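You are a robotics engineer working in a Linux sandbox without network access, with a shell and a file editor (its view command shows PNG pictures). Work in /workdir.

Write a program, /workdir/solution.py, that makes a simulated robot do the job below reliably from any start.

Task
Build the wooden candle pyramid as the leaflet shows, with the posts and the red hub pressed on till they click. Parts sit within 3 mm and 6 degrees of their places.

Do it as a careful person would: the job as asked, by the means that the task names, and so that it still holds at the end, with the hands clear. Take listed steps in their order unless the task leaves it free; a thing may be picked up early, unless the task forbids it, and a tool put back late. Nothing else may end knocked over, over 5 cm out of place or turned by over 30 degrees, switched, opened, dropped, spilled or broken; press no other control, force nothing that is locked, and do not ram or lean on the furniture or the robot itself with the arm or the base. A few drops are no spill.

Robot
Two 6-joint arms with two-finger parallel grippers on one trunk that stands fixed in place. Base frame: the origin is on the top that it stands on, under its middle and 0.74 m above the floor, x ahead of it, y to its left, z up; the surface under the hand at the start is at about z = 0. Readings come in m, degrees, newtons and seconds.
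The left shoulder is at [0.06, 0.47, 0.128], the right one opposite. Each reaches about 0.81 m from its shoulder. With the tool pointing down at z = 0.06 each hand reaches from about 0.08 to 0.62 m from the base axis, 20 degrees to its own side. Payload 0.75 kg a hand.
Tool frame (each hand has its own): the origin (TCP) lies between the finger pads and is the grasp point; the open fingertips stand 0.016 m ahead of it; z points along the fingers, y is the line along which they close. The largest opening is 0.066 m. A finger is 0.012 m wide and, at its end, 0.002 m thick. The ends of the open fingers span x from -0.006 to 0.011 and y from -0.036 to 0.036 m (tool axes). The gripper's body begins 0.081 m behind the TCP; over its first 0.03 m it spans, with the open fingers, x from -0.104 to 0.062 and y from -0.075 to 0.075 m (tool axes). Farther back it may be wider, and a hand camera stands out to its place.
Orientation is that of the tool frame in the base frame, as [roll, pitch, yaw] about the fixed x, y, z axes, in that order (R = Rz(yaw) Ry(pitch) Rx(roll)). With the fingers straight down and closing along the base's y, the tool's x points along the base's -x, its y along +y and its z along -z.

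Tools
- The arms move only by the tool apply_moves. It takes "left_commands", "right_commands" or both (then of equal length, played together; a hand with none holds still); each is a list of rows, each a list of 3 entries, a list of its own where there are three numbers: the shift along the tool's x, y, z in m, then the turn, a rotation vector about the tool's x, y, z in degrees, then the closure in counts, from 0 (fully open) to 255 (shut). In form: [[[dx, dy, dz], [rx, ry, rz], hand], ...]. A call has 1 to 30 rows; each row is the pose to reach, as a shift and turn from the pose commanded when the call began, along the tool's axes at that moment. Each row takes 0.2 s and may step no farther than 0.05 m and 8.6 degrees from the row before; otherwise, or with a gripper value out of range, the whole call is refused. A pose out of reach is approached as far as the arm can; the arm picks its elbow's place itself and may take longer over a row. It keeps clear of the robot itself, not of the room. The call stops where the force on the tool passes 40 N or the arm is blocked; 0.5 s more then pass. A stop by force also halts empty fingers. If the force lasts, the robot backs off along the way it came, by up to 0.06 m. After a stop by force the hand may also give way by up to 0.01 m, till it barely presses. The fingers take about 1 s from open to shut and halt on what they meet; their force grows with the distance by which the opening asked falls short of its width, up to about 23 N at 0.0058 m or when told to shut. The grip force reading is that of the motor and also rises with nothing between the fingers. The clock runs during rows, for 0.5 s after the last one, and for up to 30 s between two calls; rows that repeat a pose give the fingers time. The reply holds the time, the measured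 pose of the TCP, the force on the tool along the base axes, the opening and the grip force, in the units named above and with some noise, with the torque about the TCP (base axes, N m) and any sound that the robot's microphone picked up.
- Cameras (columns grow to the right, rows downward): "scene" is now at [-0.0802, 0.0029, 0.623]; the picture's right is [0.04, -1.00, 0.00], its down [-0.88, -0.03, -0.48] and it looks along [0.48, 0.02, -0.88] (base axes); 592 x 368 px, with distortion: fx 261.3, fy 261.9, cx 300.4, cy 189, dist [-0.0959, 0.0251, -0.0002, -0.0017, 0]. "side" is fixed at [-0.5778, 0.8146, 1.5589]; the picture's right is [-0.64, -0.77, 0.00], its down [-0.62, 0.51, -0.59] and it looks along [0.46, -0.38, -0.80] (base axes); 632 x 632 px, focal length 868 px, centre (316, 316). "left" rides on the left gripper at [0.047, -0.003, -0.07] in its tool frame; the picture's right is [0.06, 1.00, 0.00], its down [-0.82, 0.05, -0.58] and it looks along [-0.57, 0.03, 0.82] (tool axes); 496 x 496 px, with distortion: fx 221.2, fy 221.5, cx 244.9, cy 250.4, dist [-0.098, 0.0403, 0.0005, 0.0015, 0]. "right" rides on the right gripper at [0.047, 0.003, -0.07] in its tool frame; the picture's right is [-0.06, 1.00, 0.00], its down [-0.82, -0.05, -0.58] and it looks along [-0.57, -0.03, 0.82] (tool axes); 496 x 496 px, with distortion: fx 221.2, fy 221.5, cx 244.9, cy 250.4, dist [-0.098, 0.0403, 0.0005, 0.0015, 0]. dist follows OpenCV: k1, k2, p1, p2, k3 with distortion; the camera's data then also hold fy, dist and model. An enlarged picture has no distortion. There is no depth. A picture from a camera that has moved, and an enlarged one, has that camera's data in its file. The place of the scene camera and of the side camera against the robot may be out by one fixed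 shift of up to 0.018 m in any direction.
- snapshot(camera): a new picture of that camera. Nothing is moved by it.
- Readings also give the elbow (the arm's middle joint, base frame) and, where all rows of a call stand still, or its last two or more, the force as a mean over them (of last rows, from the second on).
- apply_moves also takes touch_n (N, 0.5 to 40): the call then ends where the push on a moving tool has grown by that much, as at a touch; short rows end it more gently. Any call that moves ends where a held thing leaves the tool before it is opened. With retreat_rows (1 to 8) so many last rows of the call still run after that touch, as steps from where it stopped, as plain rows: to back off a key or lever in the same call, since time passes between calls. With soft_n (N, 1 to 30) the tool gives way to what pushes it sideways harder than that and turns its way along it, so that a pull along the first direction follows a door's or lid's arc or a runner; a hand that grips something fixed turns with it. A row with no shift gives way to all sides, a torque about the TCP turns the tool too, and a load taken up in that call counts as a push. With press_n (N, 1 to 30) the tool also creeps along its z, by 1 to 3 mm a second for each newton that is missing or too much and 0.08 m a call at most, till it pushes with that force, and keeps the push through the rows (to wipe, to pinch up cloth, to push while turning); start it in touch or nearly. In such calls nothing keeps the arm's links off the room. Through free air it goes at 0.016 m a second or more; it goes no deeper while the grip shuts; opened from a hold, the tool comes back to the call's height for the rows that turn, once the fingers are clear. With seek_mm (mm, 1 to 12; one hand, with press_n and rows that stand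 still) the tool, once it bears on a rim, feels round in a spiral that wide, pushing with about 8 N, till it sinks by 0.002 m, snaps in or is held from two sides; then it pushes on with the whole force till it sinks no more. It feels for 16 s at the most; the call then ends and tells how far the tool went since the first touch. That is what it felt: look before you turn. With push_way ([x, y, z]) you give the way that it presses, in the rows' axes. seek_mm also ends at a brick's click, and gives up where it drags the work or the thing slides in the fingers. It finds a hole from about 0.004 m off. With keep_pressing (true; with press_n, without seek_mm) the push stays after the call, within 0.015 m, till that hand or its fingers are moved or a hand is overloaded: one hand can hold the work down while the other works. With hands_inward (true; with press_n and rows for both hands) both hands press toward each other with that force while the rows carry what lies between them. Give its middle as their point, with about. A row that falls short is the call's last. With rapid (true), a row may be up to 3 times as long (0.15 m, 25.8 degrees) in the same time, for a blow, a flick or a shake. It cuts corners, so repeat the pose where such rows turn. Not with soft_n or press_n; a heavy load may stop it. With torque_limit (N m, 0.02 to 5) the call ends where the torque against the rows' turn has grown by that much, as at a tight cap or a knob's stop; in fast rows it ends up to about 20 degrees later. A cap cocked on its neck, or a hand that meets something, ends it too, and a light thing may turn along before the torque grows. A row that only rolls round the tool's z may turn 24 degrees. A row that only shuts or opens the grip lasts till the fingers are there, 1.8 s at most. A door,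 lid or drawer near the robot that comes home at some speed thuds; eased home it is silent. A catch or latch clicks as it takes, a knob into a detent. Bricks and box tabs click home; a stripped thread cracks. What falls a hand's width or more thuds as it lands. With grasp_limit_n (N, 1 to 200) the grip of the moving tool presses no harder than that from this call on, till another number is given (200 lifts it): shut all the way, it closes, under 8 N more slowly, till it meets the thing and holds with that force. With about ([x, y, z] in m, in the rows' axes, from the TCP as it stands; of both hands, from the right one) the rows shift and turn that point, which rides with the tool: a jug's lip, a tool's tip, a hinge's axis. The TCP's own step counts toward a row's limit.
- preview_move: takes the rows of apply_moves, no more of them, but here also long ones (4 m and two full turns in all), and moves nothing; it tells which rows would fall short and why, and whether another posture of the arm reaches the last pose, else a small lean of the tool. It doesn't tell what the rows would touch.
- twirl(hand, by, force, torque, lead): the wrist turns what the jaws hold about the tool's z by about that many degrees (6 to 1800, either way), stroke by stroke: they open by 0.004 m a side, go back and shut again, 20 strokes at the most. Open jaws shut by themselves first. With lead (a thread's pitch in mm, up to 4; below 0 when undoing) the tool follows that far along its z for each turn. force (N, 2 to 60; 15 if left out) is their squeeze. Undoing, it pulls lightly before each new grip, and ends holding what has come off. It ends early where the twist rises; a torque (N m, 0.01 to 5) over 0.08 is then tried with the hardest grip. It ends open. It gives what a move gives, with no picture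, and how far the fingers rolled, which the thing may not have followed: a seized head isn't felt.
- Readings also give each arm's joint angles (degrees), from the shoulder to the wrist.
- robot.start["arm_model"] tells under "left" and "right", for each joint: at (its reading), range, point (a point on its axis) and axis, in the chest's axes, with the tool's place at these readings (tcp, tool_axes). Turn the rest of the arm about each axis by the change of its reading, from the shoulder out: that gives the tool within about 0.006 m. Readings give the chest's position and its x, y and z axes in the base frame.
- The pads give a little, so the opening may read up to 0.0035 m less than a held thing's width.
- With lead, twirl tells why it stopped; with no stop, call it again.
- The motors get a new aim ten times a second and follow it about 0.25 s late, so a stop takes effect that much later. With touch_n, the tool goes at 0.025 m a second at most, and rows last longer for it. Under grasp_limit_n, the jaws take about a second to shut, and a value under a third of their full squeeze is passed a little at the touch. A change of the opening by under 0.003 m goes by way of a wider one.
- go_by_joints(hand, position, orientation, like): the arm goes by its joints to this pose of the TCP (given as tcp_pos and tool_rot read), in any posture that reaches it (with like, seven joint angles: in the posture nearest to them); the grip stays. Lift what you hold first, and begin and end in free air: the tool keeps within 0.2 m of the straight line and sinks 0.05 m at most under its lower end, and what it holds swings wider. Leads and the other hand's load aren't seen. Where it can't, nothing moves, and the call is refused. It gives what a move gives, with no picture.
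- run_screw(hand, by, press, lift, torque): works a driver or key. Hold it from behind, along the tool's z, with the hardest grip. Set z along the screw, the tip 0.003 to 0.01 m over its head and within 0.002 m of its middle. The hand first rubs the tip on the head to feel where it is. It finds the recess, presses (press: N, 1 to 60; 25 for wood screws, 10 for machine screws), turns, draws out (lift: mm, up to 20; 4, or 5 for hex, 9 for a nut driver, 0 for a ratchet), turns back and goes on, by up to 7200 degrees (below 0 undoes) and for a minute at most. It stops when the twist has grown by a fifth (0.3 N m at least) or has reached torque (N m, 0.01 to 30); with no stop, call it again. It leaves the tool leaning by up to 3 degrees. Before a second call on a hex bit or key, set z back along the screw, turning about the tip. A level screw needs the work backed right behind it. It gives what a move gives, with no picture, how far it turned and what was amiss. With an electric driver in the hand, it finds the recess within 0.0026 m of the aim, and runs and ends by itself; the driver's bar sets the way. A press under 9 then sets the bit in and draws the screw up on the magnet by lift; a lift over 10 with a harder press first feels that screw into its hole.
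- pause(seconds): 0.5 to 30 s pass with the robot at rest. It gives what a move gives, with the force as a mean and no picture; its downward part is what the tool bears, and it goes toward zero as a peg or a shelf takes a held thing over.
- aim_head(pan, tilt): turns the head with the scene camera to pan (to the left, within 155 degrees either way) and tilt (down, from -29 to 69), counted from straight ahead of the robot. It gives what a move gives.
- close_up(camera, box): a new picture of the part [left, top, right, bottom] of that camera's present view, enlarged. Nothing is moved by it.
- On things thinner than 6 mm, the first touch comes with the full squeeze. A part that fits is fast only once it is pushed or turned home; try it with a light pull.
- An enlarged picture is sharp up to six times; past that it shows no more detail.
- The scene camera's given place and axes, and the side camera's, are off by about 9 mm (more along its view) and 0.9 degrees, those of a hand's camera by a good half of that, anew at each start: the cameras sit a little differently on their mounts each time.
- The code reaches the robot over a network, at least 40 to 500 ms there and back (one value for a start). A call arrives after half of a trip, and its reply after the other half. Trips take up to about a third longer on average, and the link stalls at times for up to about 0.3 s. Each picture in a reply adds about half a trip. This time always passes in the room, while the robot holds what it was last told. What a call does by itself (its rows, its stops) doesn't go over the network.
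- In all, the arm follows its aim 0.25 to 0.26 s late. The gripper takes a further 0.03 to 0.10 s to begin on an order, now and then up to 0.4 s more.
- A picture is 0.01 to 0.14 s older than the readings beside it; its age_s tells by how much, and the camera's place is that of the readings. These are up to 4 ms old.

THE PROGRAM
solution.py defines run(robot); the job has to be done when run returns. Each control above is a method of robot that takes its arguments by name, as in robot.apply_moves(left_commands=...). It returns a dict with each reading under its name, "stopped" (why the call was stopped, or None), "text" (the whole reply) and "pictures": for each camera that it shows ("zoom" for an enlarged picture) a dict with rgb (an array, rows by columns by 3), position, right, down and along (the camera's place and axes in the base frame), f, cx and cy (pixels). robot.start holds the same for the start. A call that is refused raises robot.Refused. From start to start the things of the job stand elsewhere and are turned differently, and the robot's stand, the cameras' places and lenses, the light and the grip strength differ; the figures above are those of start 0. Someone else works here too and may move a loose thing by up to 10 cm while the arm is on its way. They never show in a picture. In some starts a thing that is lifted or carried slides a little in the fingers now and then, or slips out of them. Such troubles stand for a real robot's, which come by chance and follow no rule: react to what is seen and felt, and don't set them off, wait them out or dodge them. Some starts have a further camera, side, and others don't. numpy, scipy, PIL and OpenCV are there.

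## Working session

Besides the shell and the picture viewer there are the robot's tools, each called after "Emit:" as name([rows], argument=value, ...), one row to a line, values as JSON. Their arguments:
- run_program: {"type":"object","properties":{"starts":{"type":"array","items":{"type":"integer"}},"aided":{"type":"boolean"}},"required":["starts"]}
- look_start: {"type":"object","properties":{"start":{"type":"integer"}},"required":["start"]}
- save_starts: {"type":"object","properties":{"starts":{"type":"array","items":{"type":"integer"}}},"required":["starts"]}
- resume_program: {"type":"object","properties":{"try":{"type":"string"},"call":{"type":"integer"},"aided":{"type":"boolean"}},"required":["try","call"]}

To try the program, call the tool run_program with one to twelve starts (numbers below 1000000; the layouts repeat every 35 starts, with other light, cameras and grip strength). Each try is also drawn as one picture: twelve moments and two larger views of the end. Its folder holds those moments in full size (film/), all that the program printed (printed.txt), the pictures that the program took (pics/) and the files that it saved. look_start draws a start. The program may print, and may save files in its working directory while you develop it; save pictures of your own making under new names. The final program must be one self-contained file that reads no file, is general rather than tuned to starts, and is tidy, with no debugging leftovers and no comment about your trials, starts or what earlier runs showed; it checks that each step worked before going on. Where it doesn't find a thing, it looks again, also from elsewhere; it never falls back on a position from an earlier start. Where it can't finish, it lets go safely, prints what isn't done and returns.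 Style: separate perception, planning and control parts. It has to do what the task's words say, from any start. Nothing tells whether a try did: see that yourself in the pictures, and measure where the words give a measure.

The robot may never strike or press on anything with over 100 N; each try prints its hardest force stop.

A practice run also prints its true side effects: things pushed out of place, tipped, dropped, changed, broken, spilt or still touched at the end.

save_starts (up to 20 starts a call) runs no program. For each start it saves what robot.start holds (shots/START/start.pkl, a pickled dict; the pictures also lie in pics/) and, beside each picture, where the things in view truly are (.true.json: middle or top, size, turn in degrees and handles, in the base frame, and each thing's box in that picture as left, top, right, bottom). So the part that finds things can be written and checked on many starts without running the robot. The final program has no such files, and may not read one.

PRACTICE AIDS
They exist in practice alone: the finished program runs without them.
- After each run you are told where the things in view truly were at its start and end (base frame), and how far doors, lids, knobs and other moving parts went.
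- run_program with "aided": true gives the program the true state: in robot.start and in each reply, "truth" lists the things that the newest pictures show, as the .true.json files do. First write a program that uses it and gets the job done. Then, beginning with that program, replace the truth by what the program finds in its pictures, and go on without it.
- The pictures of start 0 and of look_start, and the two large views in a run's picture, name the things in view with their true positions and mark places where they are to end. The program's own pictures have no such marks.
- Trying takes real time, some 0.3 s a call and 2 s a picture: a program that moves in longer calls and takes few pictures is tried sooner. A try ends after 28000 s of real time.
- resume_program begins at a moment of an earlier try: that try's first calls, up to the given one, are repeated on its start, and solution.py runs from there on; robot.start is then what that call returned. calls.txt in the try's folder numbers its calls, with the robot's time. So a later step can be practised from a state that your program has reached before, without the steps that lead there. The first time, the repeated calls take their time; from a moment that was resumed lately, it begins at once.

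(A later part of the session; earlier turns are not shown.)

```bash
cd /workdir; cat src/g_eyes.py src/h_survey.py src/j_space.py
```

```text
# ======================================================================================
# Perception: taking pictures and measuring known things in them
# ======================================================================================

def camera_frame(picture):
    left, _, right = np.linalg.svd(np.c_[picture['right'], picture['down'], picture['along']])
    return pose(left @ right, 1000 * np.array(picture['position']))


class Camera(Body):
    def __init__(self, belief, name, picture):
        super().__init__(belief)
        self.name, self.palette = name, Palette(picture['rgb'])
        self.size = np.array(picture['rgb'].shape[1::-1])
        self.lens = np.array([[picture['f'], 0, picture['cx']], [0, picture.get('fy', picture['f']), picture['cy']], [0, 0, 1]])
        self.distortion = np.array(picture.get('dist', np.zeros(5)), float)

    def box_round(self, points, margin, zoom=6):
        """The part of the picture, in its proportions, that shows these points of the world."""
        seen = carry(inverse(self.world()), points)
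        seen = np.c_[np.clip(seen[:, :2] / seen[:, 2:].clip(10), -1.3, 1.3), np.ones(len(seen))]
        pixels = cv2.projectPoints(seen, np.zeros(3), np.zeros(3), self.lens, self.distortion)[0][:, 0]
        low, high = np.clip(pixels.min(0) - margin, 0, self.size), np.clip(pixels.max(0) + margin, 0, self.size)
        size = self.size * np.clip(((high - low) / self.size).max(), min(1 / zoom, 1), 1)
        corner = np.clip((low + high - size) / 2, 0, self.size - size)
        return [int(value) for value in (*corner, *(corner + size))]


class Eyes:
    """Measures things with the cameras and corrects the belief."""

    FINEST = 0.2

    def __init__(self, rig, scene):
        self.rig, self.belief, self.scene = rig, rig.belief, scene

    def take(self, camera, box):
        picture = self.rig.call('close_up', camera=camera.name, box=box)['pictures']['zoom']
        if camera.name in self.rig.hands:
            self.rig.hands[camera.name].follow(camera_frame(picture) @ inverse(camera.link))
        else:
            camera.link = camera_frame(picture)
        return View(picture, camera.palette)

    def frame(self, camera, bodies, slack=0):
        """A close-up of these things, with room for the doubt about them."""
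        points = np.vstack([carry(body.world(), body.kind.cloud) for body in bodies])
        zoom = 6
        for body in bodies:
            frame, spread, _ = self.belief.between(camera, body)
            scale = norm(carry(frame, body.kind.solid.bounds()[0])) / camera.lens[0, 0]
            slack = max(slack, 2.5 * np.sqrt(np.diag(spread)[:3].max()) / scale)
            zoom = min(zoom, scale / self.FINEST)
        return self.take(camera, camera.box_round(points, 8 + slack, zoom))

    def others(self, camera, body=None):
        """All else that may show or hide something, in the camera's frame."""
        hand, eye = self.rig.hands.get(camera.name), inverse(camera.world())
        shapes = self.scene.shapes(body, hand) + (hand.shapes()[:1] if hand else [])
        return [(solid, eye @ frame) for solid, frame in shapes]

    def fit(self, camera, view, body, turning=False):
        prior, spread, _ = self.belief.between(camera, body)
        spread = spread + Belief.MODEL_ERROR
        sight = (view, body.kind.solid, self.others(camera, body))
        best = Fit([sight], prior, spread)
        start = best_shift(sight, prior, spread)
        if norm(start[:3, 3] - best.frame[:3, 3]) > 1.5:
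            best = max(best, Fit([sight], prior, spread, start), key=Fit.merit)
        if turning:
            starts = [best.frame @ spin(angle) for angle in np.arange(0, body.kind.period, 7.5) - body.kind.period / 2]
            start = max(starts, key=lambda start: Outline(*sight[:2], start, sight[2]).search(4).agreement())
            best = Fit([sight], prior @ spin(difference(prior, start)[5]), spread, start, Fit.ROUNDS[1:])
        return best

    def measure(self, camera, view, body, turning=False):
        """Fits the thing near where it is believed to be, or may have slid; tells whether it was there."""
        fit = self.fit(camera, view, body, turning)
        if fit.support < 0.72 and body.slack is not None:
            firm = self.belief.spread.copy()
            body.loosen(*body.slack)
            loose = self.fit(camera, view, body, turning)
            if loose.trusted() and loose.support > fit.support + 0.1:
                fit = loose
            else:
                self.belief.spread = firm
        if not fit.trusted():
            return False
        if turning:
            body.frame = body.frame @ spin(difference(self.belief.between(camera, body)[0], fit.frame)[5])
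        self.belief.learn(camera, body, fit.frame, fit.information, fit.pull)
        return True

    def look(self, camera, *bodies):
        view = self.frame(camera, bodies)
        return [self.measure(camera, view, body) for body in bodies]

    def find_mount(self, hand):
        """Finds where the camera sits on the hand from the fingers, seen at two openings."""
        sights = []
        for gap in (26, 56):
            hand.set_gap(gap)
            view = self.take(hand.camera, [int(side) for side in hand.camera.size.take([0, 1, 0, 1]) * (0.22, 0.2, 0.78, 0.76)])
            sights.append((view, make_fingers(hand.gap, False), ()))
        prior = start = inverse(hand.camera.link)
        for reach, step, width in ((18, 2, 6), (2, 0.5, 3)):
            offsets = grid(*[np.arange(-reach, reach + step, step)] * 3)
            scores = sum(Outline(view, solid, start).scan(offsets, width) for view, solid, _ in sights)
            start = moved(start, offsets[scores.argmax()])
        fit = Fit(sights, prior, np.diag(np.square([7, 7, 7, 0.6, 0.6, 0.6])), start)
        if fit.support > 0.45:
            hand.camera.put(hand, prior @ inverse(fit.frame), (0.15, 0.15, 0.2, 0.1, 0.1, 0.1))
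        return fit.support > 0.45


def best_shift(sight, frame, spread):
    """The frame, shifted within its doubt to where the colours along the outline agree best."""
    view, solid, others = sight
    outline = Outline(view, solid, frame, others)
    sizes, axes = np.linalg.eigh(frame[:3, :3] @ spread[:3, :3] @ frame[:3, :3].T)
    middle, radius = solid.bounds()
    middle = carry(frame, middle)
    across = np.maximum(np.linalg.norm(np.cross(axes.T, unit(middle)), axis=1), radius / norm(middle))
    stride = max(1.5 * outline.scale, (np.sqrt(sizes.clip(0)) * across).max() / 6)
    counts = (3 * np.sqrt(sizes.clip(0)) * across / stride).astype(int)
    offsets = grid(*(np.arange(-count, count + 1) for count in counts)) * (stride / across) @ axes.T
    return moved(frame, offsets[outline.scan(offsets, max(2, stride / outline.scale)).argmax()])


# ======================================================================================
# Perception: finding things whose places are not known
# ======================================================================================

def stencil(kind, frame):
    """Points on the thing as the camera would see it, their materials, a ring round it, and its heart."""
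    middle, radius = kind.solid.bounds()
    middle, span = carry(frame, middle), np.linspace(-1.15, 1.15, 39) * radius
    rays = unit(middle + grid(span, span, [0]) @ turn_between(Z, middle).T)
    far, material = (layer.reshape(39, 39) for layer in cast_all([(kind.solid, frame)], rays)[:2])
    gap, nearest = ndimage.distance_transform_edt(~np.isfinite(far), return_indices=True)
    points = rays.reshape(39, 39, 3) * far[tuple(nearest)][..., None]
    low = carry(inverse(frame), points)[..., 2] < 100
    depth = ndimage.distance_transform_edt(low & (material == kind.colour))
    heart = points.reshape(-1, 3)[(depth - np.linalg.norm(points - middle, axis=2) / radius).argmax()]
    inside, ring = low & (gap == 0), low & (gap > 1) & (gap < 2.3)
    thin = inside.sum() // 70 + 1
    return points[inside][::thin], material[inside][::thin], points[ring][::ring.sum() // 50 + 1], heart


class Search:
    """Matches the things' colours with those parts of a view that nothing known explains."""

    CELL, LEAST = 220, 0.5

    def __init__(self, view, eye, others):
        self.view, self.eye = view, eye
        self.stride = max(1, round(3 * view.focal / eye[2, 3] * -eye[2, 2]))
        self.looks = view.looks[:, ::self.stride, ::self.stride]
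        self.rays = view.rays(grid(*(np.arange(count) * self.stride for count in self.looks.shape[1:]))[:, ::-1])
        self.taken = np.zeros(self.looks.shape, bool)
        self.taken[:] = (self.rays @ eye[2, :3] > -0.2).reshape(self.looks.shape[1:])
        for solid, frame in others:
            self.explain(solid, frame)

    def explain(self, solid, frame):
        material = cast_all([(solid, frame)], self.rays)[1].reshape(self.looks.shape[1:])
        for stuff in set(np.unique(material)) - {TABLE}:
            layers = slice(None) if stuff in (GRIPPER, BROWN, PAPER) else stuff
            self.taken[layers] |= cv2.dilate(np.uint8(material == stuff), np.ones((5, 5))) > 0

    def sample(self, layers, material, points):
        pixels = self.view.project(points)
        column, row = np.moveaxis(np.rint(pixels / self.stride).astype(int), -1, 0)
        return layers[material, row.clip(0, layers.shape[1] - 1), column.clip(0, layers.shape[2] - 1)]

    def slide(self, rays, point):
        """The level shifts, in the camera's frame, that bring the point onto each ray."""
        up = self.eye[2, :3]
        return rays * ((point @ up) / (rays @ up))[:, None] - point

    def placings(self, kind, rests, seeds):
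        """Frames in every rest and heading near each group of seeds, with that group."""
        below = inverse(self.eye)[:3, 3]
        spots = carry(self.eye, below + self.slide(seeds, below))[:, :2]
        cells = np.unique(spots // self.CELL, axis=0, return_inverse=True)[1].ravel()
        for cell, rest in itertools.product(np.unique(cells), rests):
            for yaw in kind.yaws(rest):
                frame = spin(yaw) @ rest
                middle = carry(frame, kind.solid.bounds()[0])[:2]
                yield shift(*(spots[cells == cell].mean(0) - middle)) @ frame, seeds[cells == cell]

    def candidates(self, kind, rests, seats=()):
        """Frames in the world where the thing may be, resting anywhere or in a seat; the likeliest first."""
        fresh = self.looks * ~self.taken
        shown = np.maximum(np.maximum(fresh, fresh[kind.colour]), np.float32(0.45) * self.taken.any(0))
        radius, inward = kind.solid.bounds()[1], inverse(self.eye)
        seeds = np.zeros(fresh.shape[1:], bool)
        seeds[::int(radius / 100) + 1, ::int(radius / 100) + 1] = True
        seeds = self.rays[(seeds & (fresh[kind.colour] > 0.6)).ravel()]
        found = []
        for frame, near in [*self.placings(kind, rests, seeds), *((seat, None) for seat in seats)]:
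            inside, material, ring, heart = stencil(kind, inward @ frame)
            shifts = np.zeros((1, 3)) if near is None else self.slide(near, heart)
            scores = self.sample(shown, material, inside + shifts[:, None]).mean(1)
            shifts, scores = shifts[scores > self.LEAST], scores[scores > self.LEAST]
            scores = scores - self.sample(fresh, kind.colour, ring + shifts[:, None]).mean(1)
            while len(scores) and scores.max() > self.LEAST:
                best = shifts[scores.argmax()]
                found.append((scores.max() + (near is None), moved(frame, self.eye[:3, :3] @ best), inside + best))
                scores = np.where(np.linalg.norm(shifts - best, axis=1) > 0.7 * radius, scores, 0)
        tried = []
        for self.score, frame, inside in sorted(found, key=lambda entry: -entry[0]):
            marks = carry(frame, np.eye(3) * radius) * (kind.period > 0) + frame[:3, 3]
            free = self.sample(self.looks[kind.colour, None] * ~self.taken[kind.colour], 0, inside).mean() > 0.25
            if free and all(np.abs(marks - other).max() > 15 for other in tried):
                tried.append(marks)
                yield frame


class Survey:
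    """Finds the table and everything on it."""

    ON_TABLE = (300, 300, 0.1, 0.05, 0.05, 8)
    ASKEW = (300, 300, 2, 5, 5, 10)

    def __init__(self, rig, scene, eyes):
        self.rig, self.belief, self.scene, self.eyes = rig, rig.belief, scene, eyes

    def overview(self, camera):
        return self.eyes.take(camera, [0, 0, *map(int, camera.size)])

    def map_table(self, view):
        """Takes the table's edges from its green top, and tells walls from a neighbouring table."""
        eye = self.rig.head.world()
        green = ndimage.binary_opening(cv2.GaussianBlur(view.looks[TABLE], (0, 0), 1) > 0.6, iterations=2)
        labels = ndimage.label(green)[0]
        rays = view.rays(np.argwhere(labels == np.bincount(labels[green]).argmax())[:, ::-1]) @ eye[:3, :3].T
        points = eye[:3, 3] - rays * eye[2, 3] / rays[:, 2:]
        low, high = points.min(0), points.max(0)
        walled = []
        for turn in (0, 90, 180, 270):
            beyond = (low + high) / 2 + heading(turn) * ((high - low) / 2 + 50) + np.outer(range(-100, 300, 10), abs(heading(turn + 90)))
            walled.append(turn != 180 and view.like(WOOD, view.project(carry(inverse(eye), beyond))).mean() < 0.4)
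        self.scene.table, self.scene.room = (low, high), [(make_room(low, high, walled), np.eye(4))]

    def tiles(self, camera):
        """Enlarged pictures that together cover the camera's view."""
        for corner in grid((0.3, 0, 0.6), (0.15, 0.4)):
            yield self.eyes.take(camera, [int(side) for side in np.r_[corner, corner + 0.4] * np.tile(camera.size, 2)])

    def search(self, camera, view):
        """Looks for all lost things in this view; when few are left, also for fallen ones."""
        fallen = len(self.scene.lost()) < 6
        self.s = search = Search(view, camera.world(), self.eyes.others(camera))
        for kind in dict.fromkeys(thing.kind for thing in self.scene.lost()):
            wanted = [thing for thing in self.scene.lost() if thing.kind is kind]
            seats = [rack.world() @ seat for rack in self.scene.all(RACK) for seat in RACK_SEATS if kind is VANE]
            search.eye, misses = camera.world(), 0
            for frame in search.candidates(kind, kind.rests if fallen else kind.rests[:1], seats):
                if self.confirm(camera, wanted[0], frame):
                    search.explain(kind.solid, inverse(camera.world()) @ wanted.pop(0).world())
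                else:
                    misses += 1
                if not wanted or misses > 2 + len(wanted):
                    break

    def confirm(self, camera, thing, frame):
        """Takes a closer look at a candidate, and keeps it if its edges are there."""
        thing.put(None, frame, self.ASKEW if tilt_of(frame) > 1 or thing.kind is LEAFLET else self.ON_TABLE)
        thing.slack = None
        seen = self.belief.between(camera, thing)[0]
        ray = unit(inverse(seen)[:3, 3] - thing.kind.solid.bounds()[0])
        self.belief.learn(camera, thing, seen, np.pad((np.eye(3) - np.outer(ray, ray)) / 4 ** 2, (0, 3)))
        view = self.eyes.frame(camera, [thing])
        turning = thing.kind in (BASE, TURNTABLE, HUB) and tilt_of(frame) < 1
        if not self.eyes.measure(camera, view, thing, turning):
            return False
        self.scene.things.append(thing)
        return True


# ======================================================================================
# Planning: free space, and routes through it
# ======================================================================================

PALM_CLOUD = PALM.cloud(10)
LINK_CLOUDS = [link.cloud(22) for link in LINKS]
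LINK_CLOUDS[1] = LINK_CLOUDS[1][LINK_CLOUDS[1][:, 2] > 45]


@functools.lru_cache(32)
def hand_cloud(gap):
    """Points on the gripper, and the room that each should keep."""
    tips, whole = make_fingers(gap, False).cloud(4), make_fingers(gap).cloud(9)
    points = np.vstack([tips, whole[whole[:, 2] < -30.5], PALM_CLOUD])
    return points, np.interp(points[:, 2], (-90, -30, 10), (7, 4, 1))


class Space:
    """What one arm must keep clear of, with its fingers at a gap and perhaps a load in them."""

    def __init__(self, kinematics, shapes, gap, load):
        self.kinematics = kinematics
        points, margins = hand_cloud(round(gap))
        self.tool_points = np.vstack([points, load])
        self.margins = np.r_[margins, np.ones(len(load)), np.full(sum(map(len, LINK_CLOUDS[1:])), 12)]
        self.shapes = [(solid, inverse(frame), carry(frame, solid.bounds()[0])) for solid, frame in shapes]

    def room(self, joints, enough=25):
        """The least spare room of the arm in this posture; below 0 it does not fit."""
        if joints is None or (joints < JOINT_RANGE[:, 0]).any() or (joints > JOINT_RANGE[:, 1]).any():
            return -np.inf
        frames = self.kinematics.frames(joints)
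        tool = carry(frames[-1], self.tool_points)
        points = np.vstack([tool] + [carry(frame, cloud) for frame, cloud in zip(frames[1:], LINK_CLOUDS[1:])])
        least = min(enough, (points[:, 2] - self.margins).min())
        own = [(solid, inverse(frame), carry(frame, solid.bounds()[0])) for solid, frame in zip(LINKS[:3], frames)]
        squares = (points ** 2).sum(1)
        for shapes, count in ((self.shapes, len(points)), (own, len(tool))):
            for solid, inward, middle in shapes:
                reach = solid.bounds()[1] + max(least, 0) + 12
                near = np.flatnonzero(squares[:count] - 2 * points[:count] @ middle + middle @ middle < reach ** 2)
                if len(near):
                    least = min(least, (solid.distance(carry(inward, points[near])) - self.margins[near]).min())
        return least

    def room_at(self, *tools, enough=25):
        """The least room at these tool poses."""
        for tool in tools:
            enough = self.room(self.kinematics.solve(tool), enough)
            if enough < 0:
                break
        return enough

    def room_along(self, tool, way, enough=25):
        """The least room on a straight way from this pose."""
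        return self.room_at(*(moved(tool, way * share) for share in np.linspace(0, 1, int(norm(way) / 12) + 2)), enough=enough)

    def route(self, start, goal, margin=14):
        """Postures from start to goal, joined by straight lines of the joints; None if there are none."""
        ends = [(self.kinematics.forward(joints)[:3, 3], self.room(joints)) for joints in (start, goal)]

        def clear(first, second):
            count = int(joint_travel(second - first) / 14) + 2
            for share in np.arange(1, count) * 0.618034 % 1:
                joints = first + (second - first) * share
                place = self.kinematics.forward(joints)[:3, 3]
                need = min(margin, *(min(room, 8) - 1 + 0.1 * norm(place - end) for end, room in ends))
                if self.room(joints, need) < need:
                    return False
            return True

        if clear(start, goal):
            return [goal]
        leaving = [via for via in self.detours(start, goal) if self.room(via) >= margin and clear(start, via)][:12]
        arriving = [via for via in self.detours(goal, start) if self.room(via) >= margin and clear(via, goal)][:12]
        ways = [[first, second, goal] for first in [start] + leaving for second in [goal] + arriving]
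        for way in sorted(ways[1:], key=lambda way: sum(map(joint_travel, np.diff([start] + way, axis=0)))):
            if clear(*way[:2]):
                return [joints for joints in way[:2] if joints is not start and joints is not goal] + [goal]
        return None

    def detours(self, joints, other):
        """Postures above and behind this one, and on the way to the other."""
        tool = self.kinematics.forward(joints)
        inward = -heading(joints[0])
        ways = [Z * 40, Z * 90, Z * 150, Z * 50 + inward * 50, Z * 100 + inward * 100, Z * 90 - inward * 90, -60 * tool[:3, 2]]
        vias = [self.kinematics.solve(moved(tool, way)) for way in ways]
        for lean, bend in ((0, 70), (-12, 85), (10, 45), (-10, 55)):
            vias += [np.array([joints[0], lean, bend, 0, 70, twist]) for twist in (joints[5], other[5])]
        return [via for via in vias if via is not None]


def joint_travel(change):
    """Roughly how far the gripper's points move for this change of the joints."""
    return norm(change * (9, 9, 6, 3.5, 3.5, 2))
```

```bash
cd /workdir; cat src/k_plan.py src/m_control.py
```

```text
# ======================================================================================
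# Planning: which hand takes which part where, and by which grip
# ======================================================================================

class Grip:
    """The tool's frame in a part's, and the opening with which to take it. A spare grip only serves to move it."""

    def __init__(self, cost, frame, gap, spare=False):
        self.cost, self.frame, self.gap, self.spare = cost, frame, gap, spare


def pinches(z, depth, gap, best, fallen):
    """Grips on a turned part at the height z, with the TCP short of its axis by depth; and one to right it."""
    grips = [(abs(pitch - best) / 12, z, depth, pitch, False) for pitch in (10, 20, 30, 40)] + [(2, *fallen, True)]
    return [Grip(cost, pose(aimed(0, pitch), Z * z) @ shift(-1, 0, -depth), gap, spare) for cost, z, depth, pitch, spare in grips]


def nip(frame, yaw, pitch, beyond=0.0):
    """The tool on a straight part, with the fingertips this far beyond the frame's origin."""
    return frame @ pose(aimed(yaw, pitch)) @ shift(-2, 0, beyond - FINGER_TIP)


def crossbar_grips():
    return [Grip(abs(pitch - 20) / 12 + abs(x) / 15, nip(shift(x, 0, 5), 180, pitch), 40, abs(x) > 30 or pitch < 0)
            for x in (0, -30, 30, -60, 60) for pitch in (-15, 5, 20, 35)]


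def vane_grips():
    grips = [Grip(abs(pitch - 22) / 12, nip(shift(1, 0, 3.5), 180, pitch), 22) for pitch in (10, 20, 30, 40)]
    for yaw, pitch in itertools.product((0, 180), (-30, -10, 10, 25, 40)):
        for roll in range(0, 360, 15):
            stem = pose(rot(X * roll), (14, 0, 5.1))
            grips.append(Grip(1 + abs(wrap(roll, 90)) / 30, nip(stem, yaw, pitch, 3 + abs(wrap(roll, 90)) / 20), 24, True))
        for roll in (0, 180):
            blade = pose(rot(X * (BLADE_TWIST + roll)), (54, 0, 5))
            grips.append(Grip(4, nip(blade, yaw, pitch, 3.5), 48, True))
    return grips


class Handling:
    """How a kind is held and fitted.

    parting: the opening that lets it go; rim: its height over the seat where it meets it;
    aim: how closely it has to be lined up; spins: the turns about its axis that make no difference."""

    def __init__(self, grips, parting, rim, aim, spins=range(0, 360, 15), clicks=False):
        self.grips, self.parting, self.rim, self.aim, self.clicks = grips, parting, rim, aim, clicks
        self.spins = [spin(angle) for angle in spins]


HANDLING = {
    TURNTABLE: Handling(pinches(50, 4, 40, 28, (50, 4, 55)), 40, 12, 0.9),
    SNOWMAN: Handling(pinches(15, 9, 38, 28, (14, 9, 50)), 36, 7.8, 0.9),
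    POST: Handling(pinches(52, 4, 36, 20, (56, 10, 48)), 34, 12.2, 0.8, clicks=True),
    CANDLE: Handling(pinches(38, 6, 32, 22, (32, 13.5, 48)), 30, 11.2, 0.9),
    CROSSBAR: Handling(crossbar_grips(), 38, 16, 0.7, (0, 180)),
    HUB: Handling(pinches(26, 10, 34, 20, (26, 10, 48)), 32, 12, 0.8, clicks=True),
    VANE: Handling(vane_grips(), 17, 13, 0.6, (0,)),
}
STAND_OFF, LIFT = 45, 35
Move = collections.namedtuple('Move', 'cost hand part grip hold seat spot')


def strain(joints):
    """How awkward a posture is: near the end of the reach or of a joint's range, or twisted."""
    if joints is None or joints[2] < 30 or joints[4] < 16 or (np.abs(joints[[3, 5]]) > 158).any():
        return np.inf
    short = np.array([48 - joints[2], joints[2] - 140, 38 - joints[4], joints[4] - 105, abs(joints[5]) - 135]).clip(0)
    return float(abs(joints[3]) / 60 + abs(joints[5]) / 90 + short @ (0.15, 0.1, 0.12, 0.1, 0.1))


class Reach:
    """The best way for a hand to hold a part by one grip in one of several frames.

    Its floor is known at once; its cost, which counts the room round the hand, is worked out on demand."""

    def __init__(self, space, frames, grip, rise=LIFT):
        self.space, self.grip, self.rise, self.frame = space, grip, rise, None
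        self.options = sorted(((strain(space.kinematics.solve(frame @ grip.frame)), frame)
                               for frame in frames if frame[2] @ grip.frame[:, 2] < -0.5), key=FIRST)
        self.floor = self.options[0][0] if self.options else np.inf

    def cost(self):
        best = np.inf
        for floor, frame in self.options:
            if floor >= best - 0.3:
                break
            tool = frame @ self.grip.frame
            ways = (-STAND_OFF * tool[:3, 2], Z * self.rise)
            cost = max(floor, *(strain(self.space.kinematics.solve(moved(tool, way))) - 1 for way in ways))
            room = 8 if cost < best else -1
            for way in ways:
                room = self.space.room_along(tool, way, room) if room >= 0 else room
            if room >= 0 and cost + (8 - room) / 3 < best:
                best, self.frame = cost + (8 - room) / 3, frame
        return best

    def hold(self, part):
        """The tool's frame in the part's."""
        return inverse(part.world()) @ self.frame @ self.grip.frame


def cheapest(choices, count=1, limit=np.inf):
    """The best few of the choices (extra cost, reaches, anything), each with its whole cost first."""
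    best = []
    for floor, extra, reaches, about in sorted(((extra + sum(reach.floor for reach in reaches), extra, reaches, about)
                                                for extra, reaches, about in choices), key=FIRST):
        bar = best[-1][0] if len(best) == count else limit
        if floor >= bar:
            break
        for reach in reaches:
            floor += reach.cost - reach.floor if floor < bar else 0
        if floor < bar:
            best = sorted(best + [(floor, reaches, about)], key=FIRST)[:count]
    return best


class Planner:
    REGRIP = 7

    def __init__(self, scene):
        self.scene, self.hands = scene, list(scene.hands.values())
        self.grudges = collections.Counter()

    def space(self, hand, gap, *without, loaded=False):
        """The hand's free space. Unless it is on the move, the other hand is taken to be out of the way."""
        load = carry(hand.load.frame, hand.load.kind.cloud) if loaded and hand.load else np.zeros((0, 3))
        absent = [hand] if loaded else self.hands
        return Space(hand.kinematics, self.scene.shapes(hand.load, *absent, *without), gap, load)

    def at_rest(self, space, kind, frame, grip):
        return Reach(space, [frame @ turn for turn in HANDLING[kind].spins], grip)

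    def at_seat(self, space, seat, grip):
        handling = HANDLING[seat.kind]
        return Reach(space, [seat.world() @ turn for turn in handling.spins], grip, rim_height(seat.kind) + 25)

    def picks(self, kind):
        """For each hand, loose part and grip: the extra cost and the reach."""
        for hand, part in itertools.product(self.hands, self.scene.loose(kind)):
            spaces = {gap: self.space(hand, gap, part) for gap in {grip.gap for grip in HANDLING[kind].grips}}
            frame = part.world()
            for grip in HANDLING[kind].grips:
                yield grip.cost + self.grudges[hand, grip], [self.at_rest(spaces[grip.gap], kind, frame, grip)], (hand, part)

    def fittings(self, kind):
        """For each hand, free seat and grip: the extra cost and the reach."""
        for hand in self.hands:
            space = self.space(hand, HANDLING[kind].parting)
            for seat, grip in itertools.product(self.scene.free(kind), HANDLING[kind].grips):
                if not grip.spare:
                    yield grip.cost + self.grudges[hand, grip], [self.at_seat(space, seat, grip)], (hand, seat)

    def next_move(self, kind):
        """The best move of a loose part: straight to a seat, or to a spot from where it gets there."""
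        picks, fittings = list(self.picks(kind)), list(self.fittings(kind))
        direct = [(extra, pick + fitting, (hand, part, seat))
                  for (extra, pick, (hand, part)), (_, fitting, (other, seat)) in itertools.product(picks, fittings)
                  if hand is other and pick[0].grip is fitting[0].grip]
        moves = [Move(cost, hand, part, pick.grip, pick.hold(part), seat, None)
                 for cost, (pick, _), (hand, part, seat) in cheapest(direct)]
        if not moves or moves[0].cost > self.REGRIP + 6:
            moves += self.by_way_of_table(kind, picks, fittings, moves[0].cost if moves else np.inf)
        return min(moves, key=FIRST, default=None)

    def by_way_of_table(self, kind, picks, fittings, limit):
        firsts, lasts = (sum((cheapest([choice for choice in choices if choice[2][0] is hand], 2) for hand in self.hands), [])
                         for choices in (picks, fittings))
        spaces = {reach: self.space(hand, reach.grip.gap) for _, (reach,), (hand, _) in firsts + lasts}
        routes = []
        for spot in self.spots(kind) if firsts and lasts else ():
            puts, takes = ([(cost, reach, about, self.at_rest(spaces[reach], kind, spot, reach.grip))
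                            for cost, (reach,), about in ends] for ends in (firsts, lasts))
            routes += [(self.REGRIP + put[0] + take[0], [put[3], take[3]], (put[1], *put[2]))
                       for put, take in itertools.product(puts, takes)]
        return [Move(cost, hand, part, pick.grip, pick.hold(part), None, put.frame)
                for cost, (put, _), (pick, hand, part) in cheapest(routes, limit=limit)]

    def spots(self, kind):
        """Frames on the bare table where a part of this kind may be set down."""
        low, high = self.scene.table
        middle, radius = kind.solid.bounds()
        wide = np.linalg.norm((kind.cloud - middle)[:, :2], axis=1).max()
        places = np.pad(grid(*(np.arange(low[k] + 110, high[k] - 110, 45) for k in (0, 1))), ((0, 0), (0, 1)))
        room = np.min([solid.distance(carry(inverse(frame), places + Z * 10))
                       for solid, frame in self.scene.shapes(*self.hands, *(hand.load for hand in self.hands))], axis=0)
        places = places[np.argsort(-np.minimum(room, wide + 50) + np.abs(places - (270, 0, 0)) @ (0.1, 0.04, 0))]
        yaws = range(0, kind.period, 30) if kind.period >= 180 else [0]
        frames = (shift(*place) @ spin(yaw) @ shift(*-middle[:2]) @ kind.rests[0] for place in places[:40] for yaw in yaws)
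        return [frame for frame in frames if self.scene.clearance(kind, frame, *self.hands) > 22]


def rim_height(kind):
    """The height over its seat where a part first meets the pyramid."""
    return SHAFT_TOP + WASHER_TOP - PLATE_TOP - POST_SHOULDER if kind is CROSSBAR else HANDLING[kind].rim


# ======================================================================================
# Control: the link to the robot, and the hands
# ======================================================================================

class Setback(Exception):
    """A step did not go as planned."""


class Rig:
    """Every call goes through here, so that the belief follows the readings."""

    def __init__(self, robot):
        self.robot, self.belief, self.reading = robot, Belief(), robot.start
        self.hands = {name: Hand(self, name) for name in SIDES}
        picture = robot.start['pictures']['scene']
        mast = Body(self.belief).put(None, np.eye(4), (8, 8, 8, 0.1, 0.1, 0.1))
        self.head = Camera(self.belief, 'scene', picture).put(mast, np.eye(4), (6, 6, 9, 1, 1, 1))
        self.head.link = camera_frame(picture)

    def call(self, name, **arguments):
        reply = getattr(self.robot, name)(**arguments)
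        if 'left_tcp_pos' in reply:
            self.reading = reply
            for hand in self.hands.values():
                hand.follow(hand.read_pose())
        return reply


class Hand(Body):
    """One gripper. Poses given to it are true ones; it allows for offsets, sag and friction."""

    FULL_GAP = 66
    WANDER = (0.5, 0.5, 0.5, 0.2, 0.2, 0.2)
    RUN_UP = np.array([0, 0.8, 0.8, 0, 0, 0])

    def __init__(self, rig, name):
        super().__init__(rig.belief)
        self.rig, self.name, self.kinematics = rig, name, Kinematics(SIDES[name])
        self.arm = Linkage(rig.belief, self.kinematics)
        self.put(self.arm, np.eye(4), self.WANDER)
        self.link = shift(0.9, 0.2, 0.9)
        self.follow(self.read_pose())
        picture = rig.reading['pictures'][name]
        self.camera = Camera(rig.belief, name, picture).put(self, np.eye(4), (5, 5, 5, 0.5, 0.5, 0.5))
        self.camera.link = inverse(self.read_pose()) @ camera_frame(picture)
        self.drag, self.learnt = np.zeros(6), np.zeros((2, 6))
        self.order, self.closure, self.load = None, 0, None

    def read(self, what):
        return np.array(self.rig.reading[f'{self.name}_{what}'], float)

    def read_pose(self):
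        return pose(Rotation.from_euler('xyz', self.read('tool_rot'), degrees=True).as_matrix(), 1000 * self.read('tcp_pos'))

    @property
    def gap(self):
        return round(1000 * float(self.read('finger_gap')), 1)

    def follow(self, read_pose):
        joints = self.kinematics.solve(read_pose)
        if joints is not None:
            self.fade(np.exp(-max(np.abs(joints - self.arm.joints).max() - 0.2, 0) / 25), self.WANDER)
            self.arm.joints = joints

    def joints(self):
        """The posture in which an ideal arm would hold the tool where this one does."""
        return self.kinematics.solve(self.world())

    def shapes(self):
        tool = self.world()
        frames = self.kinematics.frames(self.arm.joints + self.arm.offsets)
        return [(make_fingers(round(2 * self.gap) / 2), tool), (PALM, tool), *zip(LINKS, frames)]

    def take_over(self):
        """Makes the commanded pose a known one: the present. Only in free air."""
        self.order = self.kinematics.forward(self.arm.joints - self.lag(self.arm.joints))
        self.rig.call('go_by_joints', hand=self.name, position=list(self.order[:3, 3] / 1000),
                      orientation=list(Rotation.from_matrix(self.order[:3, :3]).as_euler('xyz', degrees=True)),
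                      like=list(self.read('joint angles')))

    def send(self, orders, **options):
        """Plays commanded poses, as the motors read them."""
        for first in range(0, len(orders), 30):
            steps = [difference(self.order, order) for order in orders[first:first + 30]]
            rows = [[list(step[:3] / 1000), list(step[3:]), self.closure] for step in steps]
            reply = self.rig.call('apply_moves', **{f'{self.name}_commands': rows}, **options)
            self.order = self.read_pose() if reply['stopped'] else orders[first + len(rows) - 1]
            if reply['stopped']:
                break
        return reply

    def lag(self, joints):
        """How far from its aim each joint rests, through sag and the friction of its last motion."""
        lever = norm((carry(self.kinematics.forward(joints), -110 * Z) - self.kinematics.shoulder)[:2]) / 1000
        sag, friction = np.array([(0, 2.2 * lever, 0.47, 0, 0.1, 0), (0.12, 0.2 + 1.25 * lever, 0.52, 0.16, 0.16, 0.17)])
        return sag - friction * self.drag + (self.learnt * (1 + np.outer((1, -1), self.drag)) / 2).sum(0)

    def motor_joints(self, tool):
        """What the joints read when the true tool is at this pose."""
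        joints = self.kinematics.solve(tool @ inverse(self.link @ self.frame))
        if joints is None:
            raise Setback('a pose is out of reach')
        return joints - self.arm.offsets

    def lead(self, postures):
        """The aims that bring the joints through these readings."""
        aims = []
        for last, joints in zip([self.arm.joints] + postures, postures):
            self.drag = np.clip(self.drag + (joints - last) / 0.12, -1, 1)
            aims.append(joints - self.lag(joints))
        return aims

    def play(self, aims, **options):
        orders = [self.order]
        for aim in aims:
            step = difference(orders[-1], self.kinematics.forward(aim))
            count = int(max(norm(step[:3]) / 48, norm(step[3:]) / 8.3)) + 1
            orders += [nudge(orders[-1], step * (k + 1) / count) for k in range(count)]
        return self.send(orders[1:], **options)

    def move(self, postures, rate=0.3, keep=False):
        """Goes through these postures in free air, and learns from where it comes to rest.

        The joints marked in keep return to the aims that they have, so that friction holds them."""
        aim, drag = self.kinematics.solve(self.order), self.drag
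        aims = [np.where(keep, aim + joints - postures[-1], new) for joints, new in zip(postures, self.lead(postures))]
        self.drag = np.where(keep, drag, self.drag)
        reply = self.play(aims + aims[-1:])
        if reply['stopped']:
            raise Setback(f'the {self.name} arm was stopped: {reply["stopped"]}')
        miss = np.where(keep, 0, np.clip(self.arm.joints - postures[-1], -1, 1))
        self.learnt = self.learnt + rate * miss * (np.outer((1, -1), self.drag) > 0.5)

    def approach(self, tool, way, keep=False):
        """Comes to the pose along this way, with a run-up that takes up the big joints' friction."""
        goal = self.motor_joints(tool)
        change = goal - self.motor_joints(moved(tool, -way))
        start = goal - np.where(change < -0.3 * self.RUN_UP, -1, 1) * np.maximum(np.abs(change), self.RUN_UP)
        self.move([start, start, goal], 0.4, keep)

    def stroke(self, way, stride=5, **options):
        """Shifts the command straight on, perhaps into contact; joints with no part in it stay put."""
        now = self.world()
        lead = self.kinematics.solve(self.order) - self.motor_joints(now)
        shares = np.linspace(0, 1, int(norm(way) / stride) + 2)[1:]
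        aims = [lead + self.motor_joints(moved(now, way * share)) for share in shares]
        return self.play(aims + aims[-1:], **options)

    def line(self, tool, stride):
        start = self.world()
        step = difference(start, tool)
        count = int(max(norm(step[:3]), 4 * norm(step[3:])) / stride) + 1
        return [nudge(start, step * (k + 1) / count) for k in range(count)]

    def glide(self, tool, stride=12):
        self.move([self.motor_joints(step) for step in self.line(tool, stride)])

    def travel(self, postures):
        """Follows a route, easing in and out of each leg."""
        tools, last = [], self.joints()
        for joints in postures:
            count = int(max(joint_travel(joints - last) / 30, np.abs(joints - last).max() / 6)) + 2
            shares = np.arange(1, count + 1) / count
            tools += [self.kinematics.forward(last + (joints - last) * share)
                      for share in shares - 0.06 * np.sin(2 * np.pi * shares)]
            last = joints
        self.move([self.motor_joints(tool) for tool in tools], 0.15)

    def set_gap(self, gap, **options):
        self.closure = int(np.clip(round(255 * (1 - gap / self.FULL_GAP)), 0, 255))
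        return self.send([self.order] * (2 + int(abs(gap - self.gap) / 12)), **options)
```

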